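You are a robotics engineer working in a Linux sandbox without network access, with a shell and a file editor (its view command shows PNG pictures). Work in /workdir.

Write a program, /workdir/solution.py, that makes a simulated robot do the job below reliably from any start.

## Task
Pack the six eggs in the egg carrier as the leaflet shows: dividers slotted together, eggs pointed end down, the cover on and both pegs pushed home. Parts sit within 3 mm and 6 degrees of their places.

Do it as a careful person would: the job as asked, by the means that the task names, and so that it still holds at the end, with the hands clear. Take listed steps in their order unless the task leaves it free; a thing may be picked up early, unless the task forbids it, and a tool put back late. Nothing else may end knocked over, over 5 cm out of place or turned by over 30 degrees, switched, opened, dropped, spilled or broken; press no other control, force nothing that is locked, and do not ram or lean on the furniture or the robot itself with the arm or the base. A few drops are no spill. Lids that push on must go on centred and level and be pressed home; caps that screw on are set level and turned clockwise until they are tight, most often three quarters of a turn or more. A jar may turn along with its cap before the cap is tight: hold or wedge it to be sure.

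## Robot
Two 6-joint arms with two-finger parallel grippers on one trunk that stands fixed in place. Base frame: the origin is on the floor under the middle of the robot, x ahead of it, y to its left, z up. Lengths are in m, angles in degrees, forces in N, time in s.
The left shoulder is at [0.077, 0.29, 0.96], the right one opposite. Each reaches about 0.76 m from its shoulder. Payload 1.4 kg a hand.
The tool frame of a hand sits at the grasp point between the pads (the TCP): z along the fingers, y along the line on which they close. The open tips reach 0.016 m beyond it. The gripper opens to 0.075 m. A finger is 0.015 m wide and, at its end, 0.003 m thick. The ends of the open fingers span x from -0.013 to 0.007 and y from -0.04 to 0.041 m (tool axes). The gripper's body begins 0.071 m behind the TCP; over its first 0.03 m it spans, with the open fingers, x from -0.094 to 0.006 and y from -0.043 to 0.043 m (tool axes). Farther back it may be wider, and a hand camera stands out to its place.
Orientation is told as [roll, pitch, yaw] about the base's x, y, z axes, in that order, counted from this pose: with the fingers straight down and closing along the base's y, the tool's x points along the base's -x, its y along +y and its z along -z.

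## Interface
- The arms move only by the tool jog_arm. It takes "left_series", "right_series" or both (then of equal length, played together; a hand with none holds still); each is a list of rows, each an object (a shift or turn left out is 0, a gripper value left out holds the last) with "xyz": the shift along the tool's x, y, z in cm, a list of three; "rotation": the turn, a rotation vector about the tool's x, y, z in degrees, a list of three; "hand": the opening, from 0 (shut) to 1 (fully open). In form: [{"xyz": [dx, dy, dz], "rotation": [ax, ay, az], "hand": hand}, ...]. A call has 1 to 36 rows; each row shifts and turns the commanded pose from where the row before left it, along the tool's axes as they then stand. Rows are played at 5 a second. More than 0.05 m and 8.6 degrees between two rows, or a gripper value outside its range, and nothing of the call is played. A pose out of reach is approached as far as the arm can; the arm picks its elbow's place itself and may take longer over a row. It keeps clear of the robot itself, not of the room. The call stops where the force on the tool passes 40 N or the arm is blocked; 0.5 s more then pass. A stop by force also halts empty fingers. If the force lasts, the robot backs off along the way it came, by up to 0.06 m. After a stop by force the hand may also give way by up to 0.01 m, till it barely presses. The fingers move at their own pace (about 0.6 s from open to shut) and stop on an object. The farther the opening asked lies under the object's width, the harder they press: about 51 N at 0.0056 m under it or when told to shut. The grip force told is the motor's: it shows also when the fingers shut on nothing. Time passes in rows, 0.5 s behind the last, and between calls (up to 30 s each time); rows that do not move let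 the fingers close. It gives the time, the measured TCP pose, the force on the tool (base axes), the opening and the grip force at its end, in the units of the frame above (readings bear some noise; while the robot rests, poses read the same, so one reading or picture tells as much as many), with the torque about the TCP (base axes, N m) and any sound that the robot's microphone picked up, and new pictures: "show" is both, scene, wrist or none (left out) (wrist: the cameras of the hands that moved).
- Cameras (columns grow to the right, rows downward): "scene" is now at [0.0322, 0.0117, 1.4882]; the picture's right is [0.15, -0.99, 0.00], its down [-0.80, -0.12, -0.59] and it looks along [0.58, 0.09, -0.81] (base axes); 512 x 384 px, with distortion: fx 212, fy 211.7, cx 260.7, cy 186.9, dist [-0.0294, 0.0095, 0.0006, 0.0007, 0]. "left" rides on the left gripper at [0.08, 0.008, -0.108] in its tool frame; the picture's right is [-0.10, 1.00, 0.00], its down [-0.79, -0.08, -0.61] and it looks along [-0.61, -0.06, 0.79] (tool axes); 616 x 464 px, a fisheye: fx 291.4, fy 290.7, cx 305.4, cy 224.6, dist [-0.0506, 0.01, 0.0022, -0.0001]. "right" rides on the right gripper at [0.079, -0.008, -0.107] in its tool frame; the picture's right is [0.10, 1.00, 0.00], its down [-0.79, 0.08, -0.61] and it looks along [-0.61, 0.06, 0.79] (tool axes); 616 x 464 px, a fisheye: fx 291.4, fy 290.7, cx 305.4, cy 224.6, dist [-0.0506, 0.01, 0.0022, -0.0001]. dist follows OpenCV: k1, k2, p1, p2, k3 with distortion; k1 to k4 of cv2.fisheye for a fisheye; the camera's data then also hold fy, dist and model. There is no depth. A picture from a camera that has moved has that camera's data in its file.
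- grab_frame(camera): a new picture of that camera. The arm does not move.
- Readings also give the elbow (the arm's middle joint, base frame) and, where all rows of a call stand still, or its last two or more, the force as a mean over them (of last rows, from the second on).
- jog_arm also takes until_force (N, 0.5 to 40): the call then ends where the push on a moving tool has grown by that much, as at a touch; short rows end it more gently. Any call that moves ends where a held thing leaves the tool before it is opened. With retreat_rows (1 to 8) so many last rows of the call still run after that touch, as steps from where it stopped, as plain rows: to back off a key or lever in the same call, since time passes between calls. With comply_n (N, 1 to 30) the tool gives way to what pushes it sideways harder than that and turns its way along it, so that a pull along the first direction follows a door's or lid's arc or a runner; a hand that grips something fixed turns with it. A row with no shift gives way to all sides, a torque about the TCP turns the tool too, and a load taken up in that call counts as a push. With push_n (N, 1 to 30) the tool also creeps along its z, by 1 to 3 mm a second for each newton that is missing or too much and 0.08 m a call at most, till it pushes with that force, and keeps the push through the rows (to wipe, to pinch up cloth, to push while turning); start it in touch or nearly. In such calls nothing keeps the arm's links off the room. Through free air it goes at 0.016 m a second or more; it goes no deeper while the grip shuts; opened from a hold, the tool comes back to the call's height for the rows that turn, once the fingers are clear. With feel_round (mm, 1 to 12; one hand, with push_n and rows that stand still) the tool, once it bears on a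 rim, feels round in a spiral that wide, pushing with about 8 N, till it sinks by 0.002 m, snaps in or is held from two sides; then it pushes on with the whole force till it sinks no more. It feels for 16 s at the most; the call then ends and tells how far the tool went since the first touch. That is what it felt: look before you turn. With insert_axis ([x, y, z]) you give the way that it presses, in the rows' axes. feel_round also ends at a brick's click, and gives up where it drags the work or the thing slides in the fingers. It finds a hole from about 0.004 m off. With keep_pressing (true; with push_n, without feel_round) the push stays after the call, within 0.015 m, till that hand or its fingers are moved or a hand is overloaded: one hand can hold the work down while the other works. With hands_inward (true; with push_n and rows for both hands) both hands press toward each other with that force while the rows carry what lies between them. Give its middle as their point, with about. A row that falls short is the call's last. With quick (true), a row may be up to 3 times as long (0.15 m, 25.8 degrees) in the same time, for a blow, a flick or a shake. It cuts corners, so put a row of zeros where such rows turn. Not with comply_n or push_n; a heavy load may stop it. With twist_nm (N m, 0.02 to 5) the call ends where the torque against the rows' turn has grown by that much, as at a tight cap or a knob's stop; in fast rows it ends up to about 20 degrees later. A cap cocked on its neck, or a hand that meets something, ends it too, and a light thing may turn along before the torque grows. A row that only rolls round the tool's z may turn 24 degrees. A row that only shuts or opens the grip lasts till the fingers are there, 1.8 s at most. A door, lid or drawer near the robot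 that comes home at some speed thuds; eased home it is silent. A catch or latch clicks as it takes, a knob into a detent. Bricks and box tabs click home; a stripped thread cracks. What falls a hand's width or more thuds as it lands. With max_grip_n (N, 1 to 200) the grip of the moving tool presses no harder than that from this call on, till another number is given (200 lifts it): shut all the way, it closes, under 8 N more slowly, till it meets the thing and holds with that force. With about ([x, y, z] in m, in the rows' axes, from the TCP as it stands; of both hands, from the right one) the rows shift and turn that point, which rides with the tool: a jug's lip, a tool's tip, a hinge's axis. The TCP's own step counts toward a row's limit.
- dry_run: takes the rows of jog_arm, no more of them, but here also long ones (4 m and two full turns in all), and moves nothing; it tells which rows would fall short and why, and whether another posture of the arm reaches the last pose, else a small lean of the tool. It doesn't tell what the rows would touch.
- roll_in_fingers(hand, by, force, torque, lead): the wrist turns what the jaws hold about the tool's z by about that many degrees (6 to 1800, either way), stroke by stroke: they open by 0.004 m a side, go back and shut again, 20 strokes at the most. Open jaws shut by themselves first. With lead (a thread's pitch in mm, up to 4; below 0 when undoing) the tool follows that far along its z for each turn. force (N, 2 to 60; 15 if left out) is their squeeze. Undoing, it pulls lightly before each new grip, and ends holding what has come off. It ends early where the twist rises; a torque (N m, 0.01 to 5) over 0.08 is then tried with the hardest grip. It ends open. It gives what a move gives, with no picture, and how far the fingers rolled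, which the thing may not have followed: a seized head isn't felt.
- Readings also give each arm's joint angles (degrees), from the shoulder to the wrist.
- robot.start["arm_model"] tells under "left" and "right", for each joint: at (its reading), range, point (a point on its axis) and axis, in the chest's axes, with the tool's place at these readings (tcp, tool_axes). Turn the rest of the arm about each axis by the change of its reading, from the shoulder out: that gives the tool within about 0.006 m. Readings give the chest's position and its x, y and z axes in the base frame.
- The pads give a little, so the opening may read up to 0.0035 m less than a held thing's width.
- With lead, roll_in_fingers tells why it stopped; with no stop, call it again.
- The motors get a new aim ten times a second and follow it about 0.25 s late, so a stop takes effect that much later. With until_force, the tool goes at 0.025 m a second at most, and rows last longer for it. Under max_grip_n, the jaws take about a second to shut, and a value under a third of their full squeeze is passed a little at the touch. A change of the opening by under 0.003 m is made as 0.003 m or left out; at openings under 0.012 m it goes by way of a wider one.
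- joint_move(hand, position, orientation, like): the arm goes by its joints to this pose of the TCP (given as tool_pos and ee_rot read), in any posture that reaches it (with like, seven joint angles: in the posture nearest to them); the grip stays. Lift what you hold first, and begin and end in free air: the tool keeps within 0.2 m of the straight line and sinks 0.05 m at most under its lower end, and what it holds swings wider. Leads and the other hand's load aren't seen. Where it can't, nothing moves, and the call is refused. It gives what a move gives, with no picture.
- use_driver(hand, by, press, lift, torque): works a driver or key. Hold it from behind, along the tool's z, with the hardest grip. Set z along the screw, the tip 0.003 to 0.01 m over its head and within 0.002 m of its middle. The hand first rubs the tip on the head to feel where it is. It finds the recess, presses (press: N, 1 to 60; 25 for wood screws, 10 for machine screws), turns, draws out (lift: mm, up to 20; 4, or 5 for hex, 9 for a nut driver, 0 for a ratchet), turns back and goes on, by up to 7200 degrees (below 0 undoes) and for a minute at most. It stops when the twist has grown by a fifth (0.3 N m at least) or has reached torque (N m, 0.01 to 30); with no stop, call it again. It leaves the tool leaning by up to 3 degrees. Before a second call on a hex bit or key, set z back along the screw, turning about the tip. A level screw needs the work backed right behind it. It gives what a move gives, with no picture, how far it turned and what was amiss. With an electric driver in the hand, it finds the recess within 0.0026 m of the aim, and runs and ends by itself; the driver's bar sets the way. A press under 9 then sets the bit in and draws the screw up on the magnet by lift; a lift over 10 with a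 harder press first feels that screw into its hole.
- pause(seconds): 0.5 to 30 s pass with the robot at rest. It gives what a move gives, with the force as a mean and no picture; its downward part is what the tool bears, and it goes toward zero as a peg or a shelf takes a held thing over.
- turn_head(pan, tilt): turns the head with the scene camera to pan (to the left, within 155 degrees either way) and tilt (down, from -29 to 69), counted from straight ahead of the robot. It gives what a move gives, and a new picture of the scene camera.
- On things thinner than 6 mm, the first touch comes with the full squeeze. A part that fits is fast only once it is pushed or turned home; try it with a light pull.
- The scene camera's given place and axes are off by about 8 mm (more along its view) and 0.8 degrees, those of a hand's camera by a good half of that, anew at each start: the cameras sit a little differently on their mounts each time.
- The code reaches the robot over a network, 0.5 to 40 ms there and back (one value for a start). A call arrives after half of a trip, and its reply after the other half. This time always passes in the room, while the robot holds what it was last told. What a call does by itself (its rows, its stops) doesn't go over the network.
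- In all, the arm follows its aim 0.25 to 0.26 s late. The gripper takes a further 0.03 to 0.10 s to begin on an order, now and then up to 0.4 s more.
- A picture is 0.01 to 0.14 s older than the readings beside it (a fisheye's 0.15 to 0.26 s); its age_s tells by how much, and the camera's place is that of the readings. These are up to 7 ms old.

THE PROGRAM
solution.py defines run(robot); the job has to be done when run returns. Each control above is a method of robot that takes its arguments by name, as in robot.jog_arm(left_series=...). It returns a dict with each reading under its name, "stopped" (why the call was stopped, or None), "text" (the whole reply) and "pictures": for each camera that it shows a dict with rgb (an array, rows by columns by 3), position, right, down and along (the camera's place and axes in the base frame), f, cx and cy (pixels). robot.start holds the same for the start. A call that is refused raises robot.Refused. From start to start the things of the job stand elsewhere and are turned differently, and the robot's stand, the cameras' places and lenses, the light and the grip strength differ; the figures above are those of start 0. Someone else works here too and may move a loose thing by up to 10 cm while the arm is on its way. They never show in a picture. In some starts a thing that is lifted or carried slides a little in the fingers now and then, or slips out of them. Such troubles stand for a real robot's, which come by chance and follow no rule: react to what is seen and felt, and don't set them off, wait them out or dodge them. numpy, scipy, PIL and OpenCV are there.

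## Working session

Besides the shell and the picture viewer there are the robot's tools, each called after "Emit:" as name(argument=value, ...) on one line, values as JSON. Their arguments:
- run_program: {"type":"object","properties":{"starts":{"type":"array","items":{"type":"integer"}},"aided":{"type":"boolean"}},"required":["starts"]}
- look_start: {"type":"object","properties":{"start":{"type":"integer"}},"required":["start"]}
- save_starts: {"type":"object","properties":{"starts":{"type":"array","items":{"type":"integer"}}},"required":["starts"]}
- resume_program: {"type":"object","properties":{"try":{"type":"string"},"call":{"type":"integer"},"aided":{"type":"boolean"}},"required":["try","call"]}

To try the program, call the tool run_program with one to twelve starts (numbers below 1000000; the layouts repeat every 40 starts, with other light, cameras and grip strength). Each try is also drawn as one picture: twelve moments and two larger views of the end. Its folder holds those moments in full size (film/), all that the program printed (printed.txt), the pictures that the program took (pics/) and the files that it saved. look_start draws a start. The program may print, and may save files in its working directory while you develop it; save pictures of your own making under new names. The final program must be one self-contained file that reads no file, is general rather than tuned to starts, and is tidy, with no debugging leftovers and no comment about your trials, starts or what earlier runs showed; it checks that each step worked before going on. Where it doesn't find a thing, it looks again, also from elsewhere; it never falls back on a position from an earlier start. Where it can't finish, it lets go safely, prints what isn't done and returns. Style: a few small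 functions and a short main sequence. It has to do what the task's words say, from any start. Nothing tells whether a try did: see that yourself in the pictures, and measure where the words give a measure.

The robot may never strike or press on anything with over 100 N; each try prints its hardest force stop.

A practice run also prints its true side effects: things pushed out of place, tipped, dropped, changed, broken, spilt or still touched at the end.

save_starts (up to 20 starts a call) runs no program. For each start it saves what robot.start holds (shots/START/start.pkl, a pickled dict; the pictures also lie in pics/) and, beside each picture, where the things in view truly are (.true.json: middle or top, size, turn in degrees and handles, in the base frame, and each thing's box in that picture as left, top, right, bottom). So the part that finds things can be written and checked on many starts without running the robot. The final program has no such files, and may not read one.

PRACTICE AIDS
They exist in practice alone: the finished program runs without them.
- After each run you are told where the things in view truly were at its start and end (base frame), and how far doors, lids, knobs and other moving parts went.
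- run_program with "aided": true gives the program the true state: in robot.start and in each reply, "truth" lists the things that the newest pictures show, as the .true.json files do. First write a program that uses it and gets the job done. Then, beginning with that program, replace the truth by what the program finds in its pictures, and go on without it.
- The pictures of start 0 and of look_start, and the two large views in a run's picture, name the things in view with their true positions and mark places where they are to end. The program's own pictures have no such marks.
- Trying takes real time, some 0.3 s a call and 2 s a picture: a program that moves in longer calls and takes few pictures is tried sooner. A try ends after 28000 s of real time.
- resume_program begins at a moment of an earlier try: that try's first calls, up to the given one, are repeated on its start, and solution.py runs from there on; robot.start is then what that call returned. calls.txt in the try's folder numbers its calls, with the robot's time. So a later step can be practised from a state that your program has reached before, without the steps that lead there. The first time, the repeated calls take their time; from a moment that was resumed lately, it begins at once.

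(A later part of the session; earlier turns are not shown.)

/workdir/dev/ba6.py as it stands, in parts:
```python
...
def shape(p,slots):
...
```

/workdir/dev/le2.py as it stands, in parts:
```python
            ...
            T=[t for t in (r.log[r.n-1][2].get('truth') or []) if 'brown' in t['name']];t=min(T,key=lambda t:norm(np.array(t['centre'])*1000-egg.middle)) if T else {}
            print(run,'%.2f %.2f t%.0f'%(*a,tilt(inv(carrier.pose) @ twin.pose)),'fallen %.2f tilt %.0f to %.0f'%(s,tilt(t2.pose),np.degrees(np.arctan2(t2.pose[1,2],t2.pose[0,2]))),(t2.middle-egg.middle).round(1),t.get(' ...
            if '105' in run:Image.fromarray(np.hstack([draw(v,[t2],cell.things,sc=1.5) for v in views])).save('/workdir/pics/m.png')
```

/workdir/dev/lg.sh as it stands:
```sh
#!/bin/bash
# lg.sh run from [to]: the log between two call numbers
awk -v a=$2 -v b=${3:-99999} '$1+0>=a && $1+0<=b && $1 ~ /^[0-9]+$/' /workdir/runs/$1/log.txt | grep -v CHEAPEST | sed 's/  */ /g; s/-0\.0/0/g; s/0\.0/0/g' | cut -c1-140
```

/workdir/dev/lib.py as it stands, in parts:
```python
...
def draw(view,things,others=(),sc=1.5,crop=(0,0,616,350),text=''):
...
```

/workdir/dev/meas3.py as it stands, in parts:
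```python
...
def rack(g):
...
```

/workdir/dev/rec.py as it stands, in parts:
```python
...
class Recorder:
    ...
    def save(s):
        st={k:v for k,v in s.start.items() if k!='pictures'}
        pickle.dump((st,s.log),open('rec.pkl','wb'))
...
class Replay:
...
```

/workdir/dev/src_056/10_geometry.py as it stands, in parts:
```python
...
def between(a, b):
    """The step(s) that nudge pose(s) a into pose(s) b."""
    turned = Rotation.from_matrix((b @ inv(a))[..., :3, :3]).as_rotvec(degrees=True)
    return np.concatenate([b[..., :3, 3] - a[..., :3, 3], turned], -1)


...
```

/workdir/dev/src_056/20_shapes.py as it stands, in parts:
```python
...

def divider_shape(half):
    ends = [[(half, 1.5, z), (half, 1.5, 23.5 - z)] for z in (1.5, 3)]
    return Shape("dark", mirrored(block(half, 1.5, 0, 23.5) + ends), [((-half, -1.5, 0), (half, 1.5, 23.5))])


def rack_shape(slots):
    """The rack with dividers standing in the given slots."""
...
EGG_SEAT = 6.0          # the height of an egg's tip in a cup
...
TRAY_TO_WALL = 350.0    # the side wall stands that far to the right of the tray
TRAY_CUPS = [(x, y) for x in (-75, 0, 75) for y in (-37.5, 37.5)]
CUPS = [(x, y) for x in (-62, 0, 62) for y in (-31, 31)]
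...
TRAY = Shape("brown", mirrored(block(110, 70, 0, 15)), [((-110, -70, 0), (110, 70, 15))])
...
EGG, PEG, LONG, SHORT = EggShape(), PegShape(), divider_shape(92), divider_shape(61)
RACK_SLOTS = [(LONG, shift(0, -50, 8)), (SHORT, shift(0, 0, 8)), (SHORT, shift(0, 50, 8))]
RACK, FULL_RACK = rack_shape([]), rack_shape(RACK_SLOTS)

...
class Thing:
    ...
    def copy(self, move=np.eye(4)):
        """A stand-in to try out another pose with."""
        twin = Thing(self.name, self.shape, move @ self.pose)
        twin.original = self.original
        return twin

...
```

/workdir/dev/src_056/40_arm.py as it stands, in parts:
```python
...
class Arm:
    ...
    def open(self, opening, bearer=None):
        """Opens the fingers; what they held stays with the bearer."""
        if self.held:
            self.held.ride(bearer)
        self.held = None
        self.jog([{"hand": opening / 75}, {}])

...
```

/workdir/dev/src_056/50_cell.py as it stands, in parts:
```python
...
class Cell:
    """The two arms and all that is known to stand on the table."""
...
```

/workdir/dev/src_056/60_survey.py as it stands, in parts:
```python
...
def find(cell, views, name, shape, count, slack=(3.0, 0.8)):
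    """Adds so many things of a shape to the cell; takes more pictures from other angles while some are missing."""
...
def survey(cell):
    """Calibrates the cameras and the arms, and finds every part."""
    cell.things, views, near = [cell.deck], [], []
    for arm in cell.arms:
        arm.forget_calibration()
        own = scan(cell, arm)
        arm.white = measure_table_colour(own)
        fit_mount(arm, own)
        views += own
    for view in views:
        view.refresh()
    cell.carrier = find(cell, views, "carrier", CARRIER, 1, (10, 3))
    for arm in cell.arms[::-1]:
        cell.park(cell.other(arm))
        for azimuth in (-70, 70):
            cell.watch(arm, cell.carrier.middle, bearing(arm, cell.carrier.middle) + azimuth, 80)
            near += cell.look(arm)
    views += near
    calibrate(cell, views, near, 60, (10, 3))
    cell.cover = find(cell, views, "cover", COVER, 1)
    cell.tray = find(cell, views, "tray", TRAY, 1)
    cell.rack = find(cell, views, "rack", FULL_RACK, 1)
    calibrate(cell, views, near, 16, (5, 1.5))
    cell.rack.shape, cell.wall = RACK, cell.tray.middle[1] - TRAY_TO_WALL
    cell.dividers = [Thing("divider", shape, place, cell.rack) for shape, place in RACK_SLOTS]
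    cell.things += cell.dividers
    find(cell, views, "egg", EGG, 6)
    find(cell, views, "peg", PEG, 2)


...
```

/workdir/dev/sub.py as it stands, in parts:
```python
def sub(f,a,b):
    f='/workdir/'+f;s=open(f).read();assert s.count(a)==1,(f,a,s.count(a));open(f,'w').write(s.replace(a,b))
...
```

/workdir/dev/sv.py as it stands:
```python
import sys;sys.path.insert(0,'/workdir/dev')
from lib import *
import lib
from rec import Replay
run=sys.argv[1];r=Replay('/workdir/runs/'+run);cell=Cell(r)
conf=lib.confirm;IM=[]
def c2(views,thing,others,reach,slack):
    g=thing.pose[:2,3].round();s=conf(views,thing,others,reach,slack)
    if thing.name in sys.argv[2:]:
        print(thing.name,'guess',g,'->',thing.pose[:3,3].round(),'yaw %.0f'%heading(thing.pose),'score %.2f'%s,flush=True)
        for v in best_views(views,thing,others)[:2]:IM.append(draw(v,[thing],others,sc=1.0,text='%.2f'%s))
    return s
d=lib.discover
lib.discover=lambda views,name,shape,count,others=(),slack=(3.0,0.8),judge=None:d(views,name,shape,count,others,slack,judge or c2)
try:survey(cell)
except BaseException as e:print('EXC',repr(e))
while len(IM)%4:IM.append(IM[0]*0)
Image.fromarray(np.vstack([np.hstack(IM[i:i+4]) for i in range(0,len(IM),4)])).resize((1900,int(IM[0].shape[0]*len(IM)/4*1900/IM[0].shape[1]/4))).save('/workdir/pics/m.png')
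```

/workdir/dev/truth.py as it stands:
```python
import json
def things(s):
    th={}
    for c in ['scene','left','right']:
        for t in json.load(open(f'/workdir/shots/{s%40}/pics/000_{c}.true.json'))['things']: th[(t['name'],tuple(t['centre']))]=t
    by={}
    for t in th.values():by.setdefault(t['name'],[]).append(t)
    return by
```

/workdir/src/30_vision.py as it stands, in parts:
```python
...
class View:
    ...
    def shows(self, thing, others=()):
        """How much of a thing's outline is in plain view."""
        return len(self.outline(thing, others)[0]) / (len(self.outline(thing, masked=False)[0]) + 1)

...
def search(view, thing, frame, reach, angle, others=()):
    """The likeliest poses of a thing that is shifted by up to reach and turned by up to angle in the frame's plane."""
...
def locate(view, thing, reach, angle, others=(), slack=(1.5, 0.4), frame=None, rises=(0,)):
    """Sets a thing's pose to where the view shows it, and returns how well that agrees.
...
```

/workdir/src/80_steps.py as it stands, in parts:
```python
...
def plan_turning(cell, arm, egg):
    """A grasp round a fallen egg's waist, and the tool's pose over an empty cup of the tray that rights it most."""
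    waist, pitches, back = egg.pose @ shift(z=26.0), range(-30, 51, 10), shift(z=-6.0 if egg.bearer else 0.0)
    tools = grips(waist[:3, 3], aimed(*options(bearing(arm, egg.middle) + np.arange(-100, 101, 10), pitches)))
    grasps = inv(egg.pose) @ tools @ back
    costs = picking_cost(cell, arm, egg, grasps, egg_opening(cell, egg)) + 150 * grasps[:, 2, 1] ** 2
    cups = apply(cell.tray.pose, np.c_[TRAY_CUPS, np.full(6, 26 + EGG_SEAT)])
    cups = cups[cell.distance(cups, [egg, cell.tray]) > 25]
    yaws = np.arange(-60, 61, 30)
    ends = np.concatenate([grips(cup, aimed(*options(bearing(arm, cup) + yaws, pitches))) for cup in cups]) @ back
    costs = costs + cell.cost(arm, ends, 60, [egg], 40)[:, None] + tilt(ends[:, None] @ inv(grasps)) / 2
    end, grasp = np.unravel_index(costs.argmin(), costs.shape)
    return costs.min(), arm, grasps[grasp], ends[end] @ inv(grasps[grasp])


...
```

View /workdir/pics/m.png

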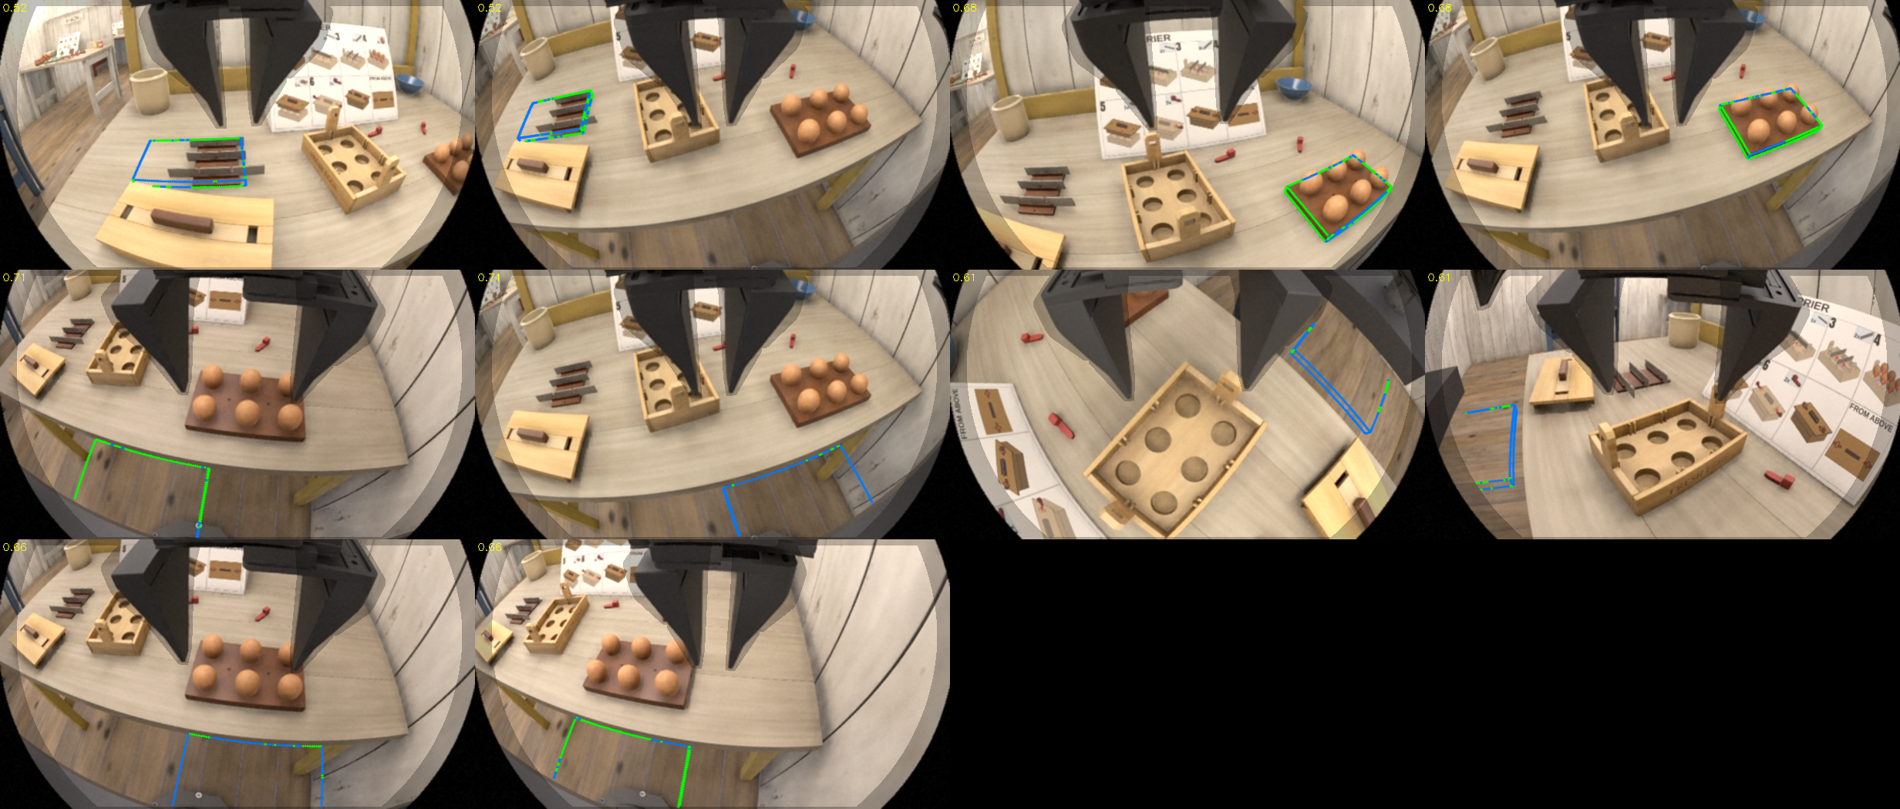

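```bash
cd /workdir; cat > dev/lay.py <<'E'
import glob,re,numpy as np
R=[]
for f in sorted(glob.glob('/workdir/runs/0[456]*/log.txt')):
    for l in open(f):
        if ' dec[' in l:
            g=lambda k:np.array(re.search(k+r'\[(.*?)\]',l)[1].split(),float)[:2]
            R.append((f.split('/')[3],*g('tra'),*g('rac'),*g('car'),*g('cov')))
A=np.array([r[1:] for r in R]);print(len(A))
d=A[:,:2]-A[:,2:4]
for r,x in zip(R,d):
    if np.abs(x-np.median(d,0)).max()>12:print(r,x)
print('tray-rack',np.median(d,0),'tray x',np.unique((A[:,0]/10).round())*10,'y',np.unique((A[:,1]/10).round())*10)
print('car',A[:,4:6].min(0),A[:,4:6].max(0),'cov',A[:,6:].min(0),A[:,6:].max(0))
E
python3 dev/lay.py
```

```text
73
('045_start29', np.float64(466.8), np.float64(-144.7), np.float64(606.2), np.float64(463.4), np.float64(538.5), np.float64(177.3), np.float64(565.7), np.float64(182.3)) [-139.4 -608.1]
('046_start3', np.float64(325.0), np.float64(-313.9), np.float64(512.2), np.float64(309.3), np.float64(488.4), np.float64(-69.0), np.float64(311.3), np.float64(412.0)) [-187.2 -623.2]
('051_start77', np.float64(234.2), np.float64(-153.3), np.float64(613.1), np.float64(442.8), np.float64(542.9), np.float64(170.5), np.float64(425.7), np.float64(483.8)) [-378.9 -596.1]
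('060_start117', np.float64(223.8), np.float64(11.6), np.float64(613.1), np.float64(441.9), np.float64(543.2), np.float64(170.2), np.float64(425.8), np.float64(483.8)) [-389.3 -430.3]
tray-rack [-175.7 -593.8] tray x [220. 230. 280. 290. 320. 330. 340. 390. 430. 440. 470.] y [-310. -300. -260. -250. -210. -200. -160. -150. -140. -100.   10.]
car [308.4 -69. ] [611.6 234.8] cov [257.9 182.3] [565.7 531.3]
```

```bash
cd /workdir; cat > /tmp/e.py <<'E'
import sys;sys.path.insert(0,'/workdir/dev')
from sub import *
sub('src/20_shapes.py','''def divider_shape(half):''','''class FullTrayShape(Shape):
    """The tray with an egg in each cup, which tells it from other brown rectangles."""

    def __init__(self):
        eggs = [(cup + (-14, -14, 9), cup + (14, 14, 48)) for cup in TRAY_CUPS]
        super().__init__(TRAY.colour, TRAY.lines, [*TRAY.boxes, *eggs])

    def edges(self, eye):
        outlines = [(cup, *EGG.edges(eye - cup)) for cup in TRAY_CUPS]
        return (np.concatenate([self.points, *(cup + points[::3] for cup, points, _ in outlines)]),
                np.concatenate([self.directions, *(directions[::3] for _, _, directions in outlines)]))


def divider_shape(half):''')
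sub('src/20_shapes.py','TRAY_CUPS = [(x, y) for x in (-75, 0, 75) for y in (-37.5, 37.5)]','TRAY_CUPS = np.array([(x, y, EGG_SEAT) for x in (-75, 0, 75) for y in (-37.5, 37.5)])')
sub('src/20_shapes.py','RACK, FULL_RACK = rack_shape([]), rack_shape(RACK_SLOTS)','RACK, FULL_RACK, FULL_TRAY = rack_shape([]), rack_shape(RACK_SLOTS), FullTrayShape()')
sub('src/80_steps.py','np.c_[TRAY_CUPS, np.full(6, 26 + EGG_SEAT)]','TRAY_CUPS + (0, 0, 26)')
sub('src/60_survey.py','''    cell.tray = find(cell, views, "tray", TRAY, 1)
''','''    cell.tray = find(cell, views, "tray", FULL_TRAY, 1)
    cell.tray.shape = TRAY
''')
E
python3 /tmp/e.py; grep -n TRAY_CUPS src/*.py; python3 dev/sv.py 060_start117 tray; cat > dev/sv2.py <<'E'
"""sv2.py RUN..: replays the surveys; prints the scores of the candidates, and the errors against the truth"""
import sys;sys.path.insert(0,'/workdir/dev')
from lib import *
import lib
from rec import Replay
conf=lib.confirm;S={}
def c2(views,thing,others,reach,slack):
    s=conf(views,thing,others,reach,slack);S.setdefault(thing.name,[]).append(s);return s
d=lib.discover
lib.discover=lambda views,name,shape,count,others=(),slack=(3.0,0.8),judge=None:d(views,name,shape,count,others,slack,judge or c2)
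for run in sys.argv[1:]:
    S.clear();r=Replay('/workdir/runs/'+run);cell=Cell(r)
    try:survey(cell);tail=str((cell.tray.middle-cell.rack.middle)[:2].round())
    except BaseException as e:tail='EXC '+repr(e)
    print(run,' | '.join(k+' '+' '.join('%.0f'%(100*x) for x in sorted(v)[::-1]) for k,v in S.items()),tail,flush=True)
E
ls runs | grep -E '^(051|056|060)_' > /tmp/rl; (python3 dev/sv2.py $(awk 'NR%2' /tmp/rl) > /tmp/a.txt 2>&1 &  python3 dev/sv2.py $(awk 'NR%2==0' /tmp/rl) > /tmp/b.txt 2>&1; wait); sort /tmp/a.txt /tmp/b.txt
```

```text
src/20_shapes.py:104:        eggs = [(cup + (-14, -14, 9), cup + (14, 14, 48)) for cup in TRAY_CUPS]
src/20_shapes.py:108:        outlines = [(cup, *EGG.edges(eye - cup)) for cup in TRAY_CUPS]
src/20_shapes.py:135:TRAY_CUPS = np.array([(x, y, EGG_SEAT) for x in (-75, 0, 75) for y in (-37.5, 37.5)])
src/80_steps.py:143:    cups = apply(cell.tray.pose, TRAY_CUPS + (0, 0, 26))
tray guess [583. 442.] -> [583. 442. 740.] yaw 0 score 0.00
tray guess [ 454. -101.] -> [ 438. -147.  739.] yaw -90 score 0.76
tray guess [226.   4.] -> [226.   4. 740.] yaw 0 score 0.00
tray guess [241. 229.] -> [241. 229. 740.] yaw 0 score 0.00
tray guess [ 244. -230.] -> [ 244. -230.  740.] yaw 0 score 0.00
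Still running in the background as job /tmp/bash_jobs.1000/edc051f84f77 (pid 7327).
```

```bash
sort /tmp/a.txt /tmp/b.txt | cut -c5-200
```

```text
start45 carrier 95 0 | cover 85 | tray 79 0 0 0 | rack 81 | egg 93 89 87 86 79 77 0 0 0 0 0 | peg 87 85 [-175. -596.]
start66 carrier 94 | cover 95 0 | tray 72 0 0 | rack 85 | egg 90 90 89 86 85 81 | peg 91 90 [-175. -592.]
start69 carrier 91 0 | cover 94 0 | tray 73 0 0 0 0 | rack 84 | egg 94 94 90 90 83 82 | peg 91 91 [-177. -597.]
start71 carrier 94 0 | cover 90 0 | tray 76 0 0 | rack 85 | egg 95 93 92 92 92 88 | peg 92 90 [-177. -592.]
start72 carrier 95 0 | cover 93 0 | tray 93 0 | rack 88 | egg 92 92 90 89 88 84 | peg 93 90 [-174. -594.]
start73 carrier 97 | cover 96 50 | tray 78 0 0 0 | rack 86 | egg 96 95 91 90 88 83 | peg 91 89 [-175. -591.]
start74 carrier 93 0 | cover 84 0 | tray 80 | rack 86 | egg 92 91 90 89 83 80 0 0 0 0 0 0 0 0 0 | peg 95 91 [-174. -594.]
start75 carrier 95 | cover 90 0 | tray 75 0 0 0 0 0 | rack 87 | egg 95 92 86 84 81 81 | peg 91 82 [-175. -593.]
start76 carrier 89 | cover 83 0 | tray 77 0 0 0 0 0 | rack 85 | egg 86 83 80 78 77 76 0 0 0 0 0 | peg 86 85 [-176. -595.]
start77 carrier 94 | cover 97 0 | tray 77 0 0 0 0 | rack 88 | egg 92 91 88 87 86 84 | peg 92 90 [-174. -592.]
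start78 carrier 93 | cover 87 0 | tray 80 0 | rack 82 | egg 94 92 90 89 88 85 | peg 93 88 [-175. -593.]
start79 carrier 95 | cover 97 0 | tray 78 0 0 | rack 84 | egg 96 91 89 88 84 84 | peg 88 88 [-175. -592.]
start103 carrier 94 46 | cover 90 0 | tray 81 | rack 84 | egg 92 90 87 84 83 82 | peg 89 86 [-172. -595.]
start104 carrier 92 | cover 87 0 | tray 82 0 | rack 86 | egg 89 85 85 85 84 81 | peg 91 89 [-175. -597.]
start105 carrier 92 0 | cover 90 45 | tray 78 78 0 0 0 | rack 88 | egg 93 93 90 89 86 85 | peg 94 89 [-176. -592.]
start106 carrier 93 | cover 95 0 | tray 76 0 0 | rack 84 | egg 93 92 92 91 87 83 | peg 91 91 [-175. -591.]
start107 carrier 96 | cover 97 0 | tray 77 0 0 | rack 83 | egg 93 91 91 87 86 83 | peg 90 87 [-178. -598.]
start108 carrier 94 | cover 91 0 | tray 77 51 0 0 0 0 | rack 87 | egg 93 92 87 87 85 83 | peg 95 92 [-175. -595.]
start110 carrier 94 | cover 89 0 | tray 78 0 0 0 0 | rack 83 | egg 93 92 91 88 86 86 | peg 91 88 [-177. -597.]
start111 carrier 93 0 | cover 96 0 | tray 76 0 0 | rack 80 | egg 94 93 91 90 89 85 | peg 89 87 [-176. -590.]
start112 carrier 94 | cover 92 0 | tray 93 0 | rack 85 | egg 94 93 93 90 87 79 0 0 0 0 0 0 0 0 0 0 0 | peg 94 89 [-174. -595.]
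start113 carrier 96 | cover 97 57 | tray 78 0 0 | rack 85 | egg 96 94 90 90 90 85 | peg 91 90 [-175. -592.]
start114 carrier 95 0 0 | cover 84 0 | tray 76 0 0 0 0 | rack 87 | egg 93 91 89 88 78 77 0 0 0 0 0 0 0 0 | peg 89 87 [-174. -595.]
start136 carrier 93 | cover 94 0 | tray 82 49 | rack 82 | egg 93 92 89 88 87 86 | peg 90 90 [-177. -593.]
start115 carrier 95 | cover 91 0 | tray 75 73 0 0 0 0 0 | rack 85 | egg 95 94 87 86 84 83 | peg 89 87 [-175. -594.]
start116 carrier 93 | cover 84 0 | tray 78 0 0 0 0 | rack 88 | egg 88 87 86 84 82 81 | peg 88 87 [-176. -594.]
start117 carrier 96 | cover 92 0 | tray 76 0 0 0 0 | rack 89 | egg 95 93 91 90 86 81 | peg 93 91 [-174. -593.]
start118 carrier 94 | cover 87 0 | tray 76 0 | rack 83 | egg 95 92 90 88 87 83 | peg 91 89 [-176. -593.]
start119 carrier 94 | cover 87 0 | tray 77 0 0 0 | rack 85 | egg 96 95 93 87 84 84 | peg 90 86 [-174. -592.]
start120 carrier 94 | cover 93 0 | tray 84 | rack 89 | egg 93 90 86 85 84 82 | peg 90 88 [-178. -600.]
start121 carrier 94 | cover 89 0 | tray 76 0 0 0 0 | rack 82 | egg 95 94 92 88 87 82 | peg 93 85 [-178. -592.]
start122 carrier 96 0 | cover 95 46 | tray 74 0 0 | rack 87 | egg 94 94 91 89 87 87 | peg 93 87 [-173. -591.]
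start123 carrier 95 | cover 92 0 | tray 81 0 | rack 88 | egg 93 93 88 87 81 80 | peg 92 90 [-177. -592.]
start124 carrier 92 0 | cover 91 0 | tray 79 0 0 0 0 0 | rack 85 | egg 90 89 88 87 80 79 0 | peg 93 91 [-175. -591.]
start125 carrier 90 0 | cover 89 | tray 81 | rack 89 | egg 87 81 78 76 75 72 0 0 0 0 0 0 0 0 | peg 90 88 [-176. -595.]
start126 carrier 94 0 EXC Failed('the pictures do not agree with each other')
```

```bash
cd /workdir; dev/lg.sh 060_start126 0 90 | cut -c1-110 | grep -v slide | sed -n 10,45p; dev/lg.sh 060_start115 118 150 | cut -c1-130; grep -c "travel l \[290.0 420.0" runs/0{51,56,60}*/log.txt | grep -v ":1$"
```

```text
 21 travel r [400 -310 990] q [ -2. -7. 113. 40. 1. 1.]
 24 travel r [290 -320 1000] q [ -5. -10. 109. 70. 1. 5.]
 27 travel r [466.3 58.1 908.5] q [ 44. 44. 63. 44. -17. -28.]
 30 travel r [517.9 -30.5 928.2] q [26. 47. 52. 58. 26. 46.]
 33 travel r [260 -320 990] q [ -5. -15. 114. 70. 1. 6.]
 34 travel l [506.3 50.4 885.9] q [ -38. 53. 52. 72. 13. -102.]
 37 travel l [493.3 43.6 910.2] q [-34. 45. 59. 58. 19. 45.]
 39 RECOVER
 40 travel l [290 420 1000] q [ 26. -4. 103. 70. -5. -26.]
 43 travel l [370 400 990] q [ 21. -5. 109. 48. -10. -18.]
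 46 travel l [400 160 1000] q [-24. 1. 102. 46. 7. 12.]
 49 travel l [290 130 1000] q [-36. 1. 98. 70. 5. 25.]
 52 travel l [260 420 990] q [ 29. -8. 109. 70. -5. -29.]
 53 travel r [280 -130 1000] q [ 36. 1. 98. 73. -6. -35.]
 56 travel r [400 -110 1000] q [ 33. 6. 97. 46. -15. -24.]
 59 travel r [400 -310 990] q [ -2. -6. 112. 41. 1. 1.]
 62 travel r [290 -320 1000] q [ -5. -10. 109. 69. 1. 4.]
 65 travel r [500.5 39.7 925.3] q [ 41. 49. 50. 52. -18. -28.]
 68 travel r [543.5 -37.1 925.3] q [26. 48. 54. 50. 17. 27.]
 71 travel r [260 -320 990] q [ -5. -15. 114. 71. 1. 6.]
 72 travel l [545.6 99.6 929.7] q [-21. 47. 50. 59. -12. -27.]
 75 travel l [511.6 10.7 917.3] q [-37. 49. 51. 58. 26. 47.]
 77 dec[0 0 0] car[611.6 37.6 740] cov[436.3 429.2 740] tra[434.9 -203.6 740] rac[613.2 392.1 740] div[563.2 3
 77 CHECKPOINT 1
 77 ##### bringing the carrier near
 77 APPROACH carrier
 78 travel l [260 420 990] q [ 26. -7. 109. 71. -3. -28.]
 79 travel r [513.9 -33.3 881.0] q [28. 34. 89. 18. 7. 5.]
 81 see r carrier 0.94 moved [1.1 4.4 0.2 0.4 -0.1 0.2]
 90 see r carrier 0.88 moved [0 -0.1 0.1 0 0 0]
 119 shut l 1.8
 119 PUT
 121 carry l 2 calls err [2.4 -1.1 10.5 -0.6 -0.8 0.5]
 122 travel r [233.7 -79.0 937.5] q [ 52. -32. 150. 12. -1. -1.]
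 125 see l carrier 0.18 moved [13.2 11.9 -1.6 0.3 -0.2 -2.2]
 125 FAILED in inspect : the carrier is not where it was
 125 RECOVER
 126 shut l 1.6
 133 slide l 6 calls way [-2.4 3.1 39.6] err [0.6 -0.1 -0.5 0.2 0.3 0.1] lead [1.7 -0.7 4.4]
 133 REFIND carrier
 134 travel l [260 420 990] q [ 28. -7. 108. 71. -5. -28.]
 135 travel r [259.1 23.8 997.7] q [ 59. 18. 79. 69. -11. -42.]
 138 travel r [324.8 -38.8 997.7] q [44. 16. 82. 68. 13. 41.]
 140 BRING_CARRIER
 140 APPROACH carrier
 141 travel r [377.8 -37.7 889.4] q [ 39. 29. 87. 51. -8. -38.]
 143 see r carrier 0.97 moved [-1.5 -2.0 -0.5 -0.1 0.1 -0.1]
 149 slide r 6 calls way [2.6 -3.0 -29.0] err [0.1 -0.9 -0.2 0 0 0] lead [-0.5 -2.4 -3.6]
runs/060_start126/log.txt:2
```

```bash
cd /workdir; cat > dev/sv3.py <<'E'
import sys;sys.path.insert(0,'/workdir/dev')
from lib import *
import lib
from rec import Replay
run=sys.argv[1];r=Replay('/workdir/runs/'+run);cell=Cell(r);IM=[]
fo=lib.fit_offsets
def f2(arms,things,s):
    m=fo(arms,things,s);print([(v.arm.side[0],t.name[:3],round(float(x),1)) for (v,t,_),x in zip(s,m)],[a.offsets.round(1) for a in arms]);return m
lib.fit_offsets=f2
cal=lib.calibrate
def c2(cell,views,near,reach,slack):
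    for v in near:
        t=cell.carrier.copy();sh=v.shows(t,cell.things);s=locate(v,t,reach,reach/5,cell.things,slack)
        print('near',v.arm.side,'%.2f %.2f'%(sh,s),between(cell.carrier.pose,t.pose).round(1));IM.append(draw(v,[t],[],sc=1.0,text='%.2f'%s))
    return cal(cell,views,near,reach,slack)
lib.calibrate=c2
try:survey(cell)
except BaseException as e:print('EXC',repr(e))
Image.fromarray(np.vstack([np.hstack(IM[i:i+4]) for i in range(0,len(IM),4)])).resize((1900,int(IM[0].shape[0]*len(IM)/4*1900/IM[0].shape[1]/4))).save('/workdir/pics/m.png')
E
python3 dev/sv3.py 060_start126
```

```text
near right 0.95 0.94 [ 2.2 -9.2 12.8 -1.1 -0.   1.9]
near right 0.97 0.94 [ 2.7 -9.9 19.1 -0.6 -0.2  1.7]
near left 0.81 0.98 [ 66.1 -30.5  12.2  -0.4  -1.1   0.6]
near left 0.94 0.94 [ 62.7 -22.7  10.2   0.3  -0.2   1.4]
[('l', 'car', 7.9), ('l', 'car', 7.9), ('l', 'car', 15.2), ('r', 'car', 1.2), ('r', 'car', 1.9), ('r', 'car', 2.4), ('r', 'car', 2.8), ('r', 'car', 1.9), ('l', 'car', 25.4), ('l', 'car', 22.3)] [array([-2.7,  0.6,  0.2, -2.4, -0.9,  4. ]), array([-0.5,  0.1, -0. , -0.8, -2. ,  0.6])]
EXC Failed('the pictures do not agree with each other')
```

View /workdir/pics/m.png

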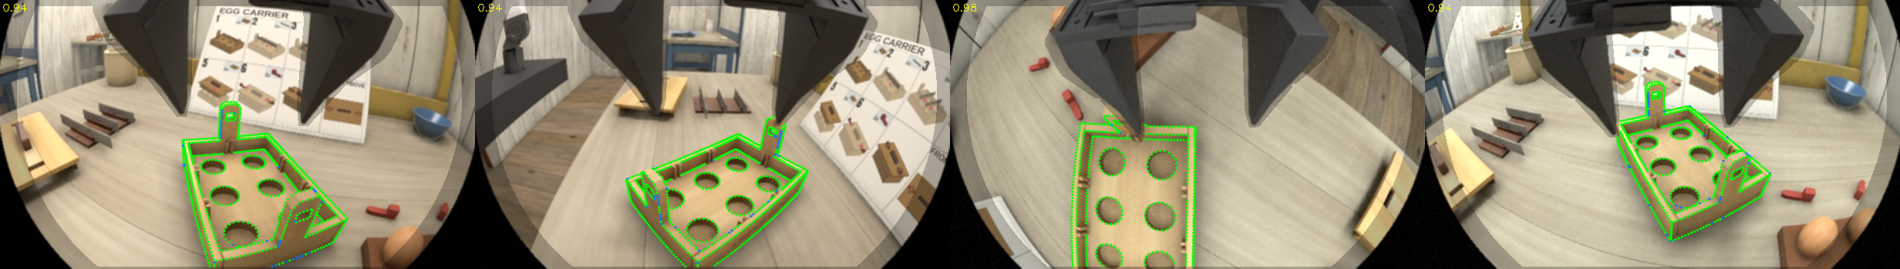

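Emit:
run_program(starts=[127,128,129,130,131,132,133,134,135,137,138,157], aided=true)

```text
start 127: the program ran to its end; ended at 1426 s after 1489 calls; force stops 0; side effects: none; picture: runs/061_start127/film.png
truly, at the start (base frame, m): egg carrier middle [0.493, 0.088, 0.791], turned 74.0 degrees; long divider middle [0.51, 0.39, 0.76], turned -90.0 degrees; short divider middle [0.56, 0.39, 0.76], turned -90.0 degrees; short divider middle [0.61, 0.39, 0.76], turned -90.0 degrees; brown egg middle [0.347, -0.125, 0.774], turned -90.0 degrees; brown egg middle [0.505, -0.108, 0.768], turned 114.0 degrees; brown egg middle [0.347, -0.2, 0.774], turned -90.0 degrees; brown egg middle [0.422, -0.2, 0.774], turned -90.0 degrees; brown egg middle [0.347, -0.275, 0.774], turned -90.0 degrees; brown egg middle [0.422, -0.275, 0.774], turned -90.0 degrees; carrier cover middle [0.387, 0.463, 0.768], turned 75.0 degrees; locking peg middle [0.661, -0.087, 0.75], turned 21.0 degrees; locking peg middle [0.627, -0.205, 0.75], turned -90.0 degrees
truly, at the end (base frame, m): egg carrier middle [0.334, 0.042, 0.791], turned 90.0 degrees; carrier cover middle [0.334, 0.043, 0.812], turned -90.0 degrees; locking peg middle [0.333, 0.138, 0.828], turned 90.0 degrees; locking peg middle [0.334, -0.054, 0.828], turned -90.0 degrees
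cpu 190

start 128: the program ran to its end; ended at 1469 s after 1466 calls; force stops 0; side effects: none; picture: runs/061_start128/film.png
truly, at the start (base frame, m): egg carrier middle [0.466, 0.039, 0.791], turned -162.0 degrees; long divider middle [0.46, 0.39, 0.76], turned -90.0 degrees; short divider middle [0.51, 0.39, 0.76], turned -90.0 degrees; short divider middle [0.56, 0.39, 0.76], turned -90.0 degrees; brown egg middle [0.297, -0.125, 0.774], turned -90.0 degrees; brown egg middle [0.372, -0.125, 0.774], turned -90.0 degrees; brown egg middle [0.297, -0.2, 0.774], turned -90.0 degrees; brown egg middle [0.372, -0.2, 0.774], turned -90.0 degrees; brown egg middle [0.297, -0.275, 0.774], turned -90.0 degrees; brown egg middle [0.372, -0.275, 0.774], turned -90.0 degrees; carrier cover middle [0.337, 0.331, 0.768], turned -100.0 degrees; locking peg middle [0.46, -0.134, 0.75], turned 49.0 degrees; locking peg middle [0.538, -0.256, 0.75], turned -124.0 degrees
truly, at the end (base frame, m): egg carrier middle [0.338, 0.038, 0.791], turned -91.0 degrees; carrier cover middle [0.339, 0.04, 0.812], turned 89.0 degrees; locking peg middle [0.339, 0.134, 0.828], turned 89.0 degrees; locking peg middle [0.336, -0.058, 0.828], turned -91.0 degrees
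762 slide noted [41.6 40.2] [0.0 -0.0 -10.6]
1009 leaning [6.1]
1324 peg 2 of 2 / approach : the peg is not where it was
cpu 212

start 129: the program ran to its end; ended at 1360 s after 1442 calls; force stops 0; side effects: none; picture: runs/061_start129/film.png
truly, at the start (base frame, m): egg carrier middle [0.463, 0.078, 0.791], turned 52.0 degrees; long divider middle [0.51, 0.34, 0.76], turned -90.0 degrees; short divider middle [0.56, 0.34, 0.76], turned -90.0 degrees; short divider middle [0.61, 0.34, 0.76], turned -90.0 degrees; brown egg middle [0.347, -0.175, 0.774], turned -90.0 degrees; brown egg middle [0.422, -0.175, 0.774], turned -90.0 degrees; brown egg middle [0.347, -0.25, 0.774], turned -90.0 degrees; brown egg middle [0.422, -0.25, 0.774], turned -90.0 degrees; brown egg middle [0.347, -0.325, 0.774], turned -90.0 degrees; brown egg middle [0.422, -0.325, 0.774], turned -90.0 degrees; carrier cover middle [0.372, 0.383, 0.768], turned 78.0 degrees; locking peg middle [0.539, -0.238, 0.75], turned -120.0 degrees; locking peg middle [0.561, -0.342, 0.75], turned 150.0 degrees
truly, at the end (base frame, m): egg carrier middle [0.339, 0.001, 0.791], turned 89.0 degrees; carrier cover middle [0.339, 0.001, 0.812], turned -91.0 degrees; locking peg middle [0.337, -0.095, 0.828], turned -91.0 degrees; locking peg middle [0.34, 0.097, 0.828], turned 89.0 degrees
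cpu 164

start 130: the program ran to its end; ended at 1442 s after 1512 calls; force stops 0; side effects: none; picture: runs/061_start130/film.png
truly, at the start (base frame, m): egg carrier middle [0.525, 0.041, 0.791], turned 130.0 degrees; long divider middle [0.51, 0.34, 0.76], turned -90.0 degrees; short divider middle [0.56, 0.34, 0.76], turned -90.0 degrees; short divider middle [0.61, 0.34, 0.76], turned -90.0 degrees; brown egg middle [0.347, -0.175, 0.774], turned -90.0 degrees; brown egg middle [0.422, -0.175, 0.774], turned -90.0 degrees; brown egg middle [0.347, -0.25, 0.774], turned -90.0 degrees; brown egg middle [0.422, -0.25, 0.774], turned -90.0 degrees; brown egg middle [0.347, -0.325, 0.774], turned -90.0 degrees; brown egg middle [0.422, -0.325, 0.774], turned -90.0 degrees; carrier cover middle [0.367, 0.352, 0.768], turned 77.0 degrees; locking peg middle [0.52, -0.166, 0.75], turned -39.0 degrees; locking peg middle [0.611, -0.208, 0.75], turned -103.0 degrees
truly, at the end (base frame, m): egg carrier middle [0.336, 0.007, 0.791], turned 91.0 degrees; carrier cover middle [0.336, 0.008, 0.812], turned -89.0 degrees; locking peg middle [0.336, -0.089, 0.828], turned -89.0 degrees; locking peg middle [0.335, 0.103, 0.828], turned 91.0 degrees
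cpu 196

start 131: the program ran to its end; ended at 1397 s after 1069 calls; force stops 0; side effects: market egg broken; picture: runs/061_start131/film.png
truly, at the start (base frame, m): egg carrier middle [0.541, 0.118, 0.791], turned 73.0 degrees; long divider middle [0.56, 0.44, 0.76], turned -90.0 degrees; short divider middle [0.61, 0.44, 0.76], turned -90.0 degrees; short divider middle [0.66, 0.44, 0.76], turned -90.0 degrees; brown egg middle [0.397, -0.075, 0.774], turned -90.0 degrees; brown egg middle [0.591, -0.109, 0.768], turned 1.0 degrees; brown egg middle [0.397, -0.15, 0.774], turned -90.0 degrees; brown egg middle [0.472, -0.15, 0.774], turned -90.0 degrees; brown egg middle [0.397, -0.225, 0.774], turned -90.0 degrees; brown egg middle [0.472, -0.225, 0.774], turned -90.0 degrees; carrier cover middle [0.408, 0.39, 0.768], turned -86.0 degrees; locking peg middle [0.543, -0.198, 0.75], turned 92.0 degrees; locking peg middle [0.727, -0.278, 0.75], turned 137.0 degrees
truly, at the end (base frame, m): egg carrier middle [0.337, 0.088, 0.791], turned 90.0 degrees; long divider middle [0.338, 0.088, 0.772], turned 90.0 degrees; short divider middle [0.337, 0.119, 0.772], turned 0.0 degrees; short divider middle [0.337, 0.057, 0.772], turned 180.0 degrees; brown egg middle [0.368, 0.15, 0.774], turned -59.0 degrees; brown egg middle [0.591, -0.109, 0.768], turned 1.0 degrees; brown egg middle [0.306, 0.15, 0.774], turned -79.0 degrees; brown egg middle [4.773, -9.139, -59.995], turned 72.0 degrees; brown egg middle [0.368, 0.088, 0.774], turned -9.0 degrees; brown egg middle [0.472, -0.225, 0.774], turned -90.0 degrees; carrier cover middle [0.408, 0.39, 0.768], turned -86.0 degrees; locking peg middle [0.543, -0.198, 0.75], turned 92.0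 degrees; locking peg middle [0.727, -0.278, 0.75], turned 137.0 degrees
816 egg 4 of 6 / slide : the right arm was stopped: stopped in row 1 (right hand): the held thing left the tool; the commanded pose is now the measured one
864 egg 4 of 6 / refind : the egg is not where it was
922 egg 4 of 6 / refind : the egg cannot be found
922 turn egg 45
925 egg 4 of 6 / approach : the egg is not where it was
990 egg 4 of 6 / refind : the egg cannot be found
990 turn egg 45
993 egg 4 of 6 / approach : the egg is not where it was
1058 egg 4 of 6 / refind : the egg cannot be found
1058 turn egg 45
1061 egg 4 of 6 / approach : the egg is not where it was
NOT DONE egg 4 of 6 the egg is not where it was
cpu 424

start 132: the program ran to its end; ended at 1633 s after 1644 calls; force stops 0; side effects: none; picture: runs/061_start132/film.png
truly, at the start (base frame, m): egg carrier middle [0.447, 0.162, 0.791], turned -108.0 degrees; long divider middle [0.51, 0.44, 0.76], turned -90.0 degrees; short divider middle [0.56, 0.44, 0.76], turned -90.0 degrees; short divider middle [0.61, 0.44, 0.76], turned -90.0 degrees; brown egg middle [0.348, -0.075, 0.774], turned -90.0 degrees; brown egg middle [0.423, -0.075, 0.774], turned -90.0 degrees; brown egg middle [0.348, -0.15, 0.774], turned -90.0 degrees; brown egg middle [0.423, -0.15, 0.774], turned -90.0 degrees; brown egg middle [0.348, -0.285, 0.768], turned -148.0 degrees; brown egg middle [0.422, -0.225, 0.774], turned -90.0 degrees; carrier cover middle [0.381, 0.451, 0.768], turned -93.0 degrees; locking peg middle [0.573, -0.029, 0.75], turned 160.0 degrees; locking peg middle [0.571, -0.134, 0.75], turned 102.0 degrees
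truly, at the end (base frame, m): egg carrier middle [0.335, 0.087, 0.791], turned -90.0 degrees; carrier cover middle [0.334, 0.088, 0.812], turned 90.0 degrees; locking peg middle [0.335, 0.183, 0.828], turned 90.0 degrees; locking peg middle [0.335, -0.009, 0.828], turned -90.0 degrees
1150 peg 1 of 2 / approach : the peg is not where it was
cpu 249

start 133: the program ran to its end; ended at 1441 s after 1524 calls; force stops 0; side effects: none; picture: runs/061_start133/film.png
truly, at the start (base frame, m): egg carrier middle [0.554, 0.133, 0.791], turned 44.0 degrees; long divider middle [0.56, 0.44, 0.76], turned -90.0 degrees; short divider middle [0.61, 0.44, 0.76], turned -90.0 degrees; short divider middle [0.66, 0.44, 0.76], turned -90.0 degrees; brown egg middle [0.397, -0.075, 0.774], turned -90.0 degrees; brown egg middle [0.472, -0.075, 0.774], turned -90.0 degrees; brown egg middle [0.397, -0.15, 0.774], turned -90.0 degrees; brown egg middle [0.472, -0.15, 0.774], turned -90.0 degrees; brown egg middle [0.397, -0.225, 0.774], turned -90.0 degrees; brown egg middle [0.472, -0.225, 0.774], turned -90.0 degrees; carrier cover middle [0.407, 0.443, 0.768], turned -87.0 degrees; locking peg middle [0.658, -0.028, 0.75], turned -156.0 degrees; locking peg middle [0.593, -0.188, 0.75], turned -84.0 degrees
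truly, at the end (base frame, m): egg carrier middle [0.339, 0.094, 0.791], turned 90.0 degrees; carrier cover middle [0.338, 0.094, 0.812], turned 90.0 degrees; locking peg middle [0.338, 0.19, 0.828], turned 90.0 degrees; locking peg middle [0.338, -0.002, 0.828], turned -90.0 degrees
262 divider 2 of 3 / approach : the fingers do not get round the divider
cpu 187

start 134: the program ran to its end; ended at 1373 s after 1390 calls; force stops 0; side effects: none; picture: runs/061_start134/film.png
truly, at the start (base frame, m): egg carrier middle [0.404, 0.103, 0.791], turned 177.0 degrees; long divider middle [0.41, 0.44, 0.76], turned -90.0 degrees; short divider middle [0.46, 0.44, 0.76], turned -90.0 degrees; short divider middle [0.51, 0.44, 0.76], turned -90.0 degrees; brown egg middle [0.247, -0.075, 0.774], turned -90.0 degrees; brown egg middle [0.322, -0.075, 0.774], turned -90.0 degrees; brown egg middle [0.247, -0.15, 0.774], turned -90.0 degrees; brown egg middle [0.322, -0.15, 0.774], turned -90.0 degrees; brown egg middle [0.247, -0.225, 0.774], turned -90.0 degrees; brown egg middle [0.322, -0.225, 0.774], turned -90.0 degrees; carrier cover middle [0.289, 0.506, 0.768], turned -101.0 degrees; locking peg middle [0.434, -0.12, 0.75], turned 68.0 degrees; locking peg middle [0.442, -0.296, 0.75], turned -154.0 degrees; leaflet middle [0.718, -0.007, 0.873], turned -80.0 degrees
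truly, at the end (base frame, m): egg carrier middle [0.343, 0.091, 0.791], turned -90.0 degrees; carrier cover middle [0.342, 0.092, 0.812], turned 90.0 degrees; locking peg middle [0.343, 0.187, 0.828], turned 90.0 degrees; locking peg middle [0.342, -0.005, 0.828], turned -90.0 degrees
910 egg 5 of 6 / inspect : the egg is not where it was
cpu 205

start 135: the program ran to its end; ended at 1678 s after 1690 calls; force stops 0; side effects: none; picture: runs/061_start135/film.png
truly, at the start (base frame, m): egg carrier middle [0.401, 0.015, 0.791], turned -76.0 degrees; long divider middle [0.46, 0.29, 0.76], turned -90.0 degrees; short divider middle [0.51, 0.29, 0.76], turned -90.0 degrees; short divider middle [0.56, 0.29, 0.76], turned -90.0 degrees; brown egg middle [0.297, -0.225, 0.774], turned -90.0 degrees; brown egg middle [0.372, -0.225, 0.774], turned -90.0 degrees; brown egg middle [0.297, -0.3, 0.774], turned -90.0 degrees; brown egg middle [0.372, -0.3, 0.774], turned -90.0 degrees; brown egg middle [0.281, -0.511, 0.768], turned 173.0 degrees; brown egg middle [0.372, -0.375, 0.774], turned -90.0 degrees; carrier cover middle [0.346, 0.381, 0.768], turned 98.0 degrees; locking peg middle [0.561, -0.219, 0.75], turned -128.0 degrees; locking peg middle [0.558, -0.322, 0.75], turned -145.0 degrees
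truly, at the end (base frame, m): egg carrier middle [0.337, 0.001, 0.791], turned -89.0 degrees; carrier cover middle [0.336, 0.002, 0.812], turned -89.0 degrees; locking peg middle [0.335, 0.097, 0.828], turned 91.0 degrees; locking peg middle [0.338, -0.095, 0.828], turned -89.0 degrees
1001 egg 6 of 6 / approach : the egg is not where it was
1020 turn egg 91
1107 turn egg 67
cpu 238

start 137: the program ran to its end; ended at 1624 s after 1597 calls; force stops 0; side effects: none; picture: runs/061_start137/film.png
truly, at the start (base frame, m): egg carrier middle [0.455, -0.003, 0.791], turned -118.0 degrees; long divider middle [0.46, 0.29, 0.76], turned -90.0 degrees; short divider middle [0.51, 0.29, 0.76], turned -90.0 degrees; short divider middle [0.56, 0.29, 0.76], turned -90.0 degrees; brown egg middle [0.297, -0.225, 0.774], turned -90.0 degrees; brown egg middle [0.372, -0.225, 0.774], turned -90.0 degrees; brown egg middle [0.297, -0.3, 0.774], turned -90.0 degrees; brown egg middle [0.372, -0.3, 0.774], turned -90.0 degrees; brown egg middle [0.297, -0.375, 0.774], turned -90.0 degrees; brown egg middle [0.372, -0.375, 0.774], turned -90.0 degrees; carrier cover middle [0.322, 0.315, 0.768], turned 98.0 degrees; locking peg middle [0.522, -0.245, 0.75], turned -117.0 degrees; locking peg middle [0.53, -0.327, 0.75], turned -161.0 degrees
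truly, at the end (base frame, m): egg carrier middle [0.337, -0.002, 0.791], turned -91.0 degrees; carrier cover middle [0.337, -0.001, 0.812], turned 89.0 degrees; locking peg middle [0.336, -0.099, 0.828], turned -91.0 degrees; locking peg middle [0.339, 0.094, 0.828], turned 89.0 degrees
1052 leaning [7.2]
cpu 218

start 138: the program ran to its end; ended at 1657 s after 1703 calls; force stops 0; side effects: none; picture: runs/061_start138/film.png
truly, at the start (base frame, m): egg carrier middle [0.487, 0.13, 0.791], turned 5.0 degrees; long divider middle [0.46, 0.44, 0.76], turned -90.0 degrees; short divider middle [0.51, 0.44, 0.76], turned -90.0 degrees; short divider middle [0.56, 0.44, 0.76], turned -90.0 degrees; brown egg middle [0.297, -0.075, 0.774], turned -90.0 degrees; brown egg middle [0.451, -0.029, 0.768], turned -9.0 degrees; brown egg middle [0.297, -0.15, 0.774], turned -90.0 degrees; brown egg middle [0.372, -0.15, 0.774], turned -90.0 degrees; brown egg middle [0.297, -0.225, 0.774], turned -90.0 degrees; brown egg middle [0.372, -0.225, 0.774], turned -90.0 degrees; carrier cover middle [0.336, 0.414, 0.768], turned -79.0 degrees; locking peg middle [0.526, -0.134, 0.75], turned 37.0 degrees; locking peg middle [0.452, -0.225, 0.75], turned -109.0 degrees
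truly, at the end (base frame, m): egg carrier middle [0.337, 0.115, 0.791], turned 90.0 degrees; carrier cover middle [0.336, 0.115, 0.812], turned 90.0 degrees; locking peg middle [0.337, 0.211, 0.828], turned 90.0 degrees; locking peg middle [0.337, 0.019, 0.828], turned -90.0 degrees
1002 egg 5 of 6 / approach : the fingers do not get round the egg
cpu 227

start 157: the program ran to its end; ended at 1554 s after 1631 calls; force stops 0; side effects: none; picture: runs/061_start157/film.png
truly, at the start (base frame, m): egg carrier middle [0.542, 0.169, 0.791], turned 7.0 degrees; long divider middle [0.56, 0.44, 0.76], turned -90.0 degrees; short divider middle [0.61, 0.44, 0.76], turned -90.0 degrees; short divider middle [0.66, 0.44, 0.76], turned -90.0 degrees; brown egg middle [0.397, -0.075, 0.774], turned -90.0 degrees; brown egg middle [0.472, -0.075, 0.774], turned -90.0 degrees; brown egg middle [0.397, -0.15, 0.774], turned -90.0 degrees; brown egg middle [0.472, -0.15, 0.774], turned -90.0 degrees; brown egg middle [0.397, -0.225, 0.774], turned -90.0 degrees; brown egg middle [0.472, -0.225, 0.774], turned -90.0 degrees; carrier cover middle [0.426, 0.483, 0.768], turned -100.0 degrees; locking peg middle [0.651, 0.027, 0.75], turned -79.0 degrees; locking peg middle [0.622, -0.169, 0.75], turned -35.0 degrees
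truly, at the end (base frame, m): egg carrier middle [0.338, 0.096, 0.791], turned -89.0 degrees; carrier cover middle [0.339, 0.096, 0.812], turned 91.0 degrees; locking peg middle [0.339, 0.0, 0.828], turned -89.0 degrees; locking peg middle [0.338, 0.192, 0.828], turned 91.0 degrees
1005 egg 5 of 6 / inspect : the egg is not where it was
cpu 217
```

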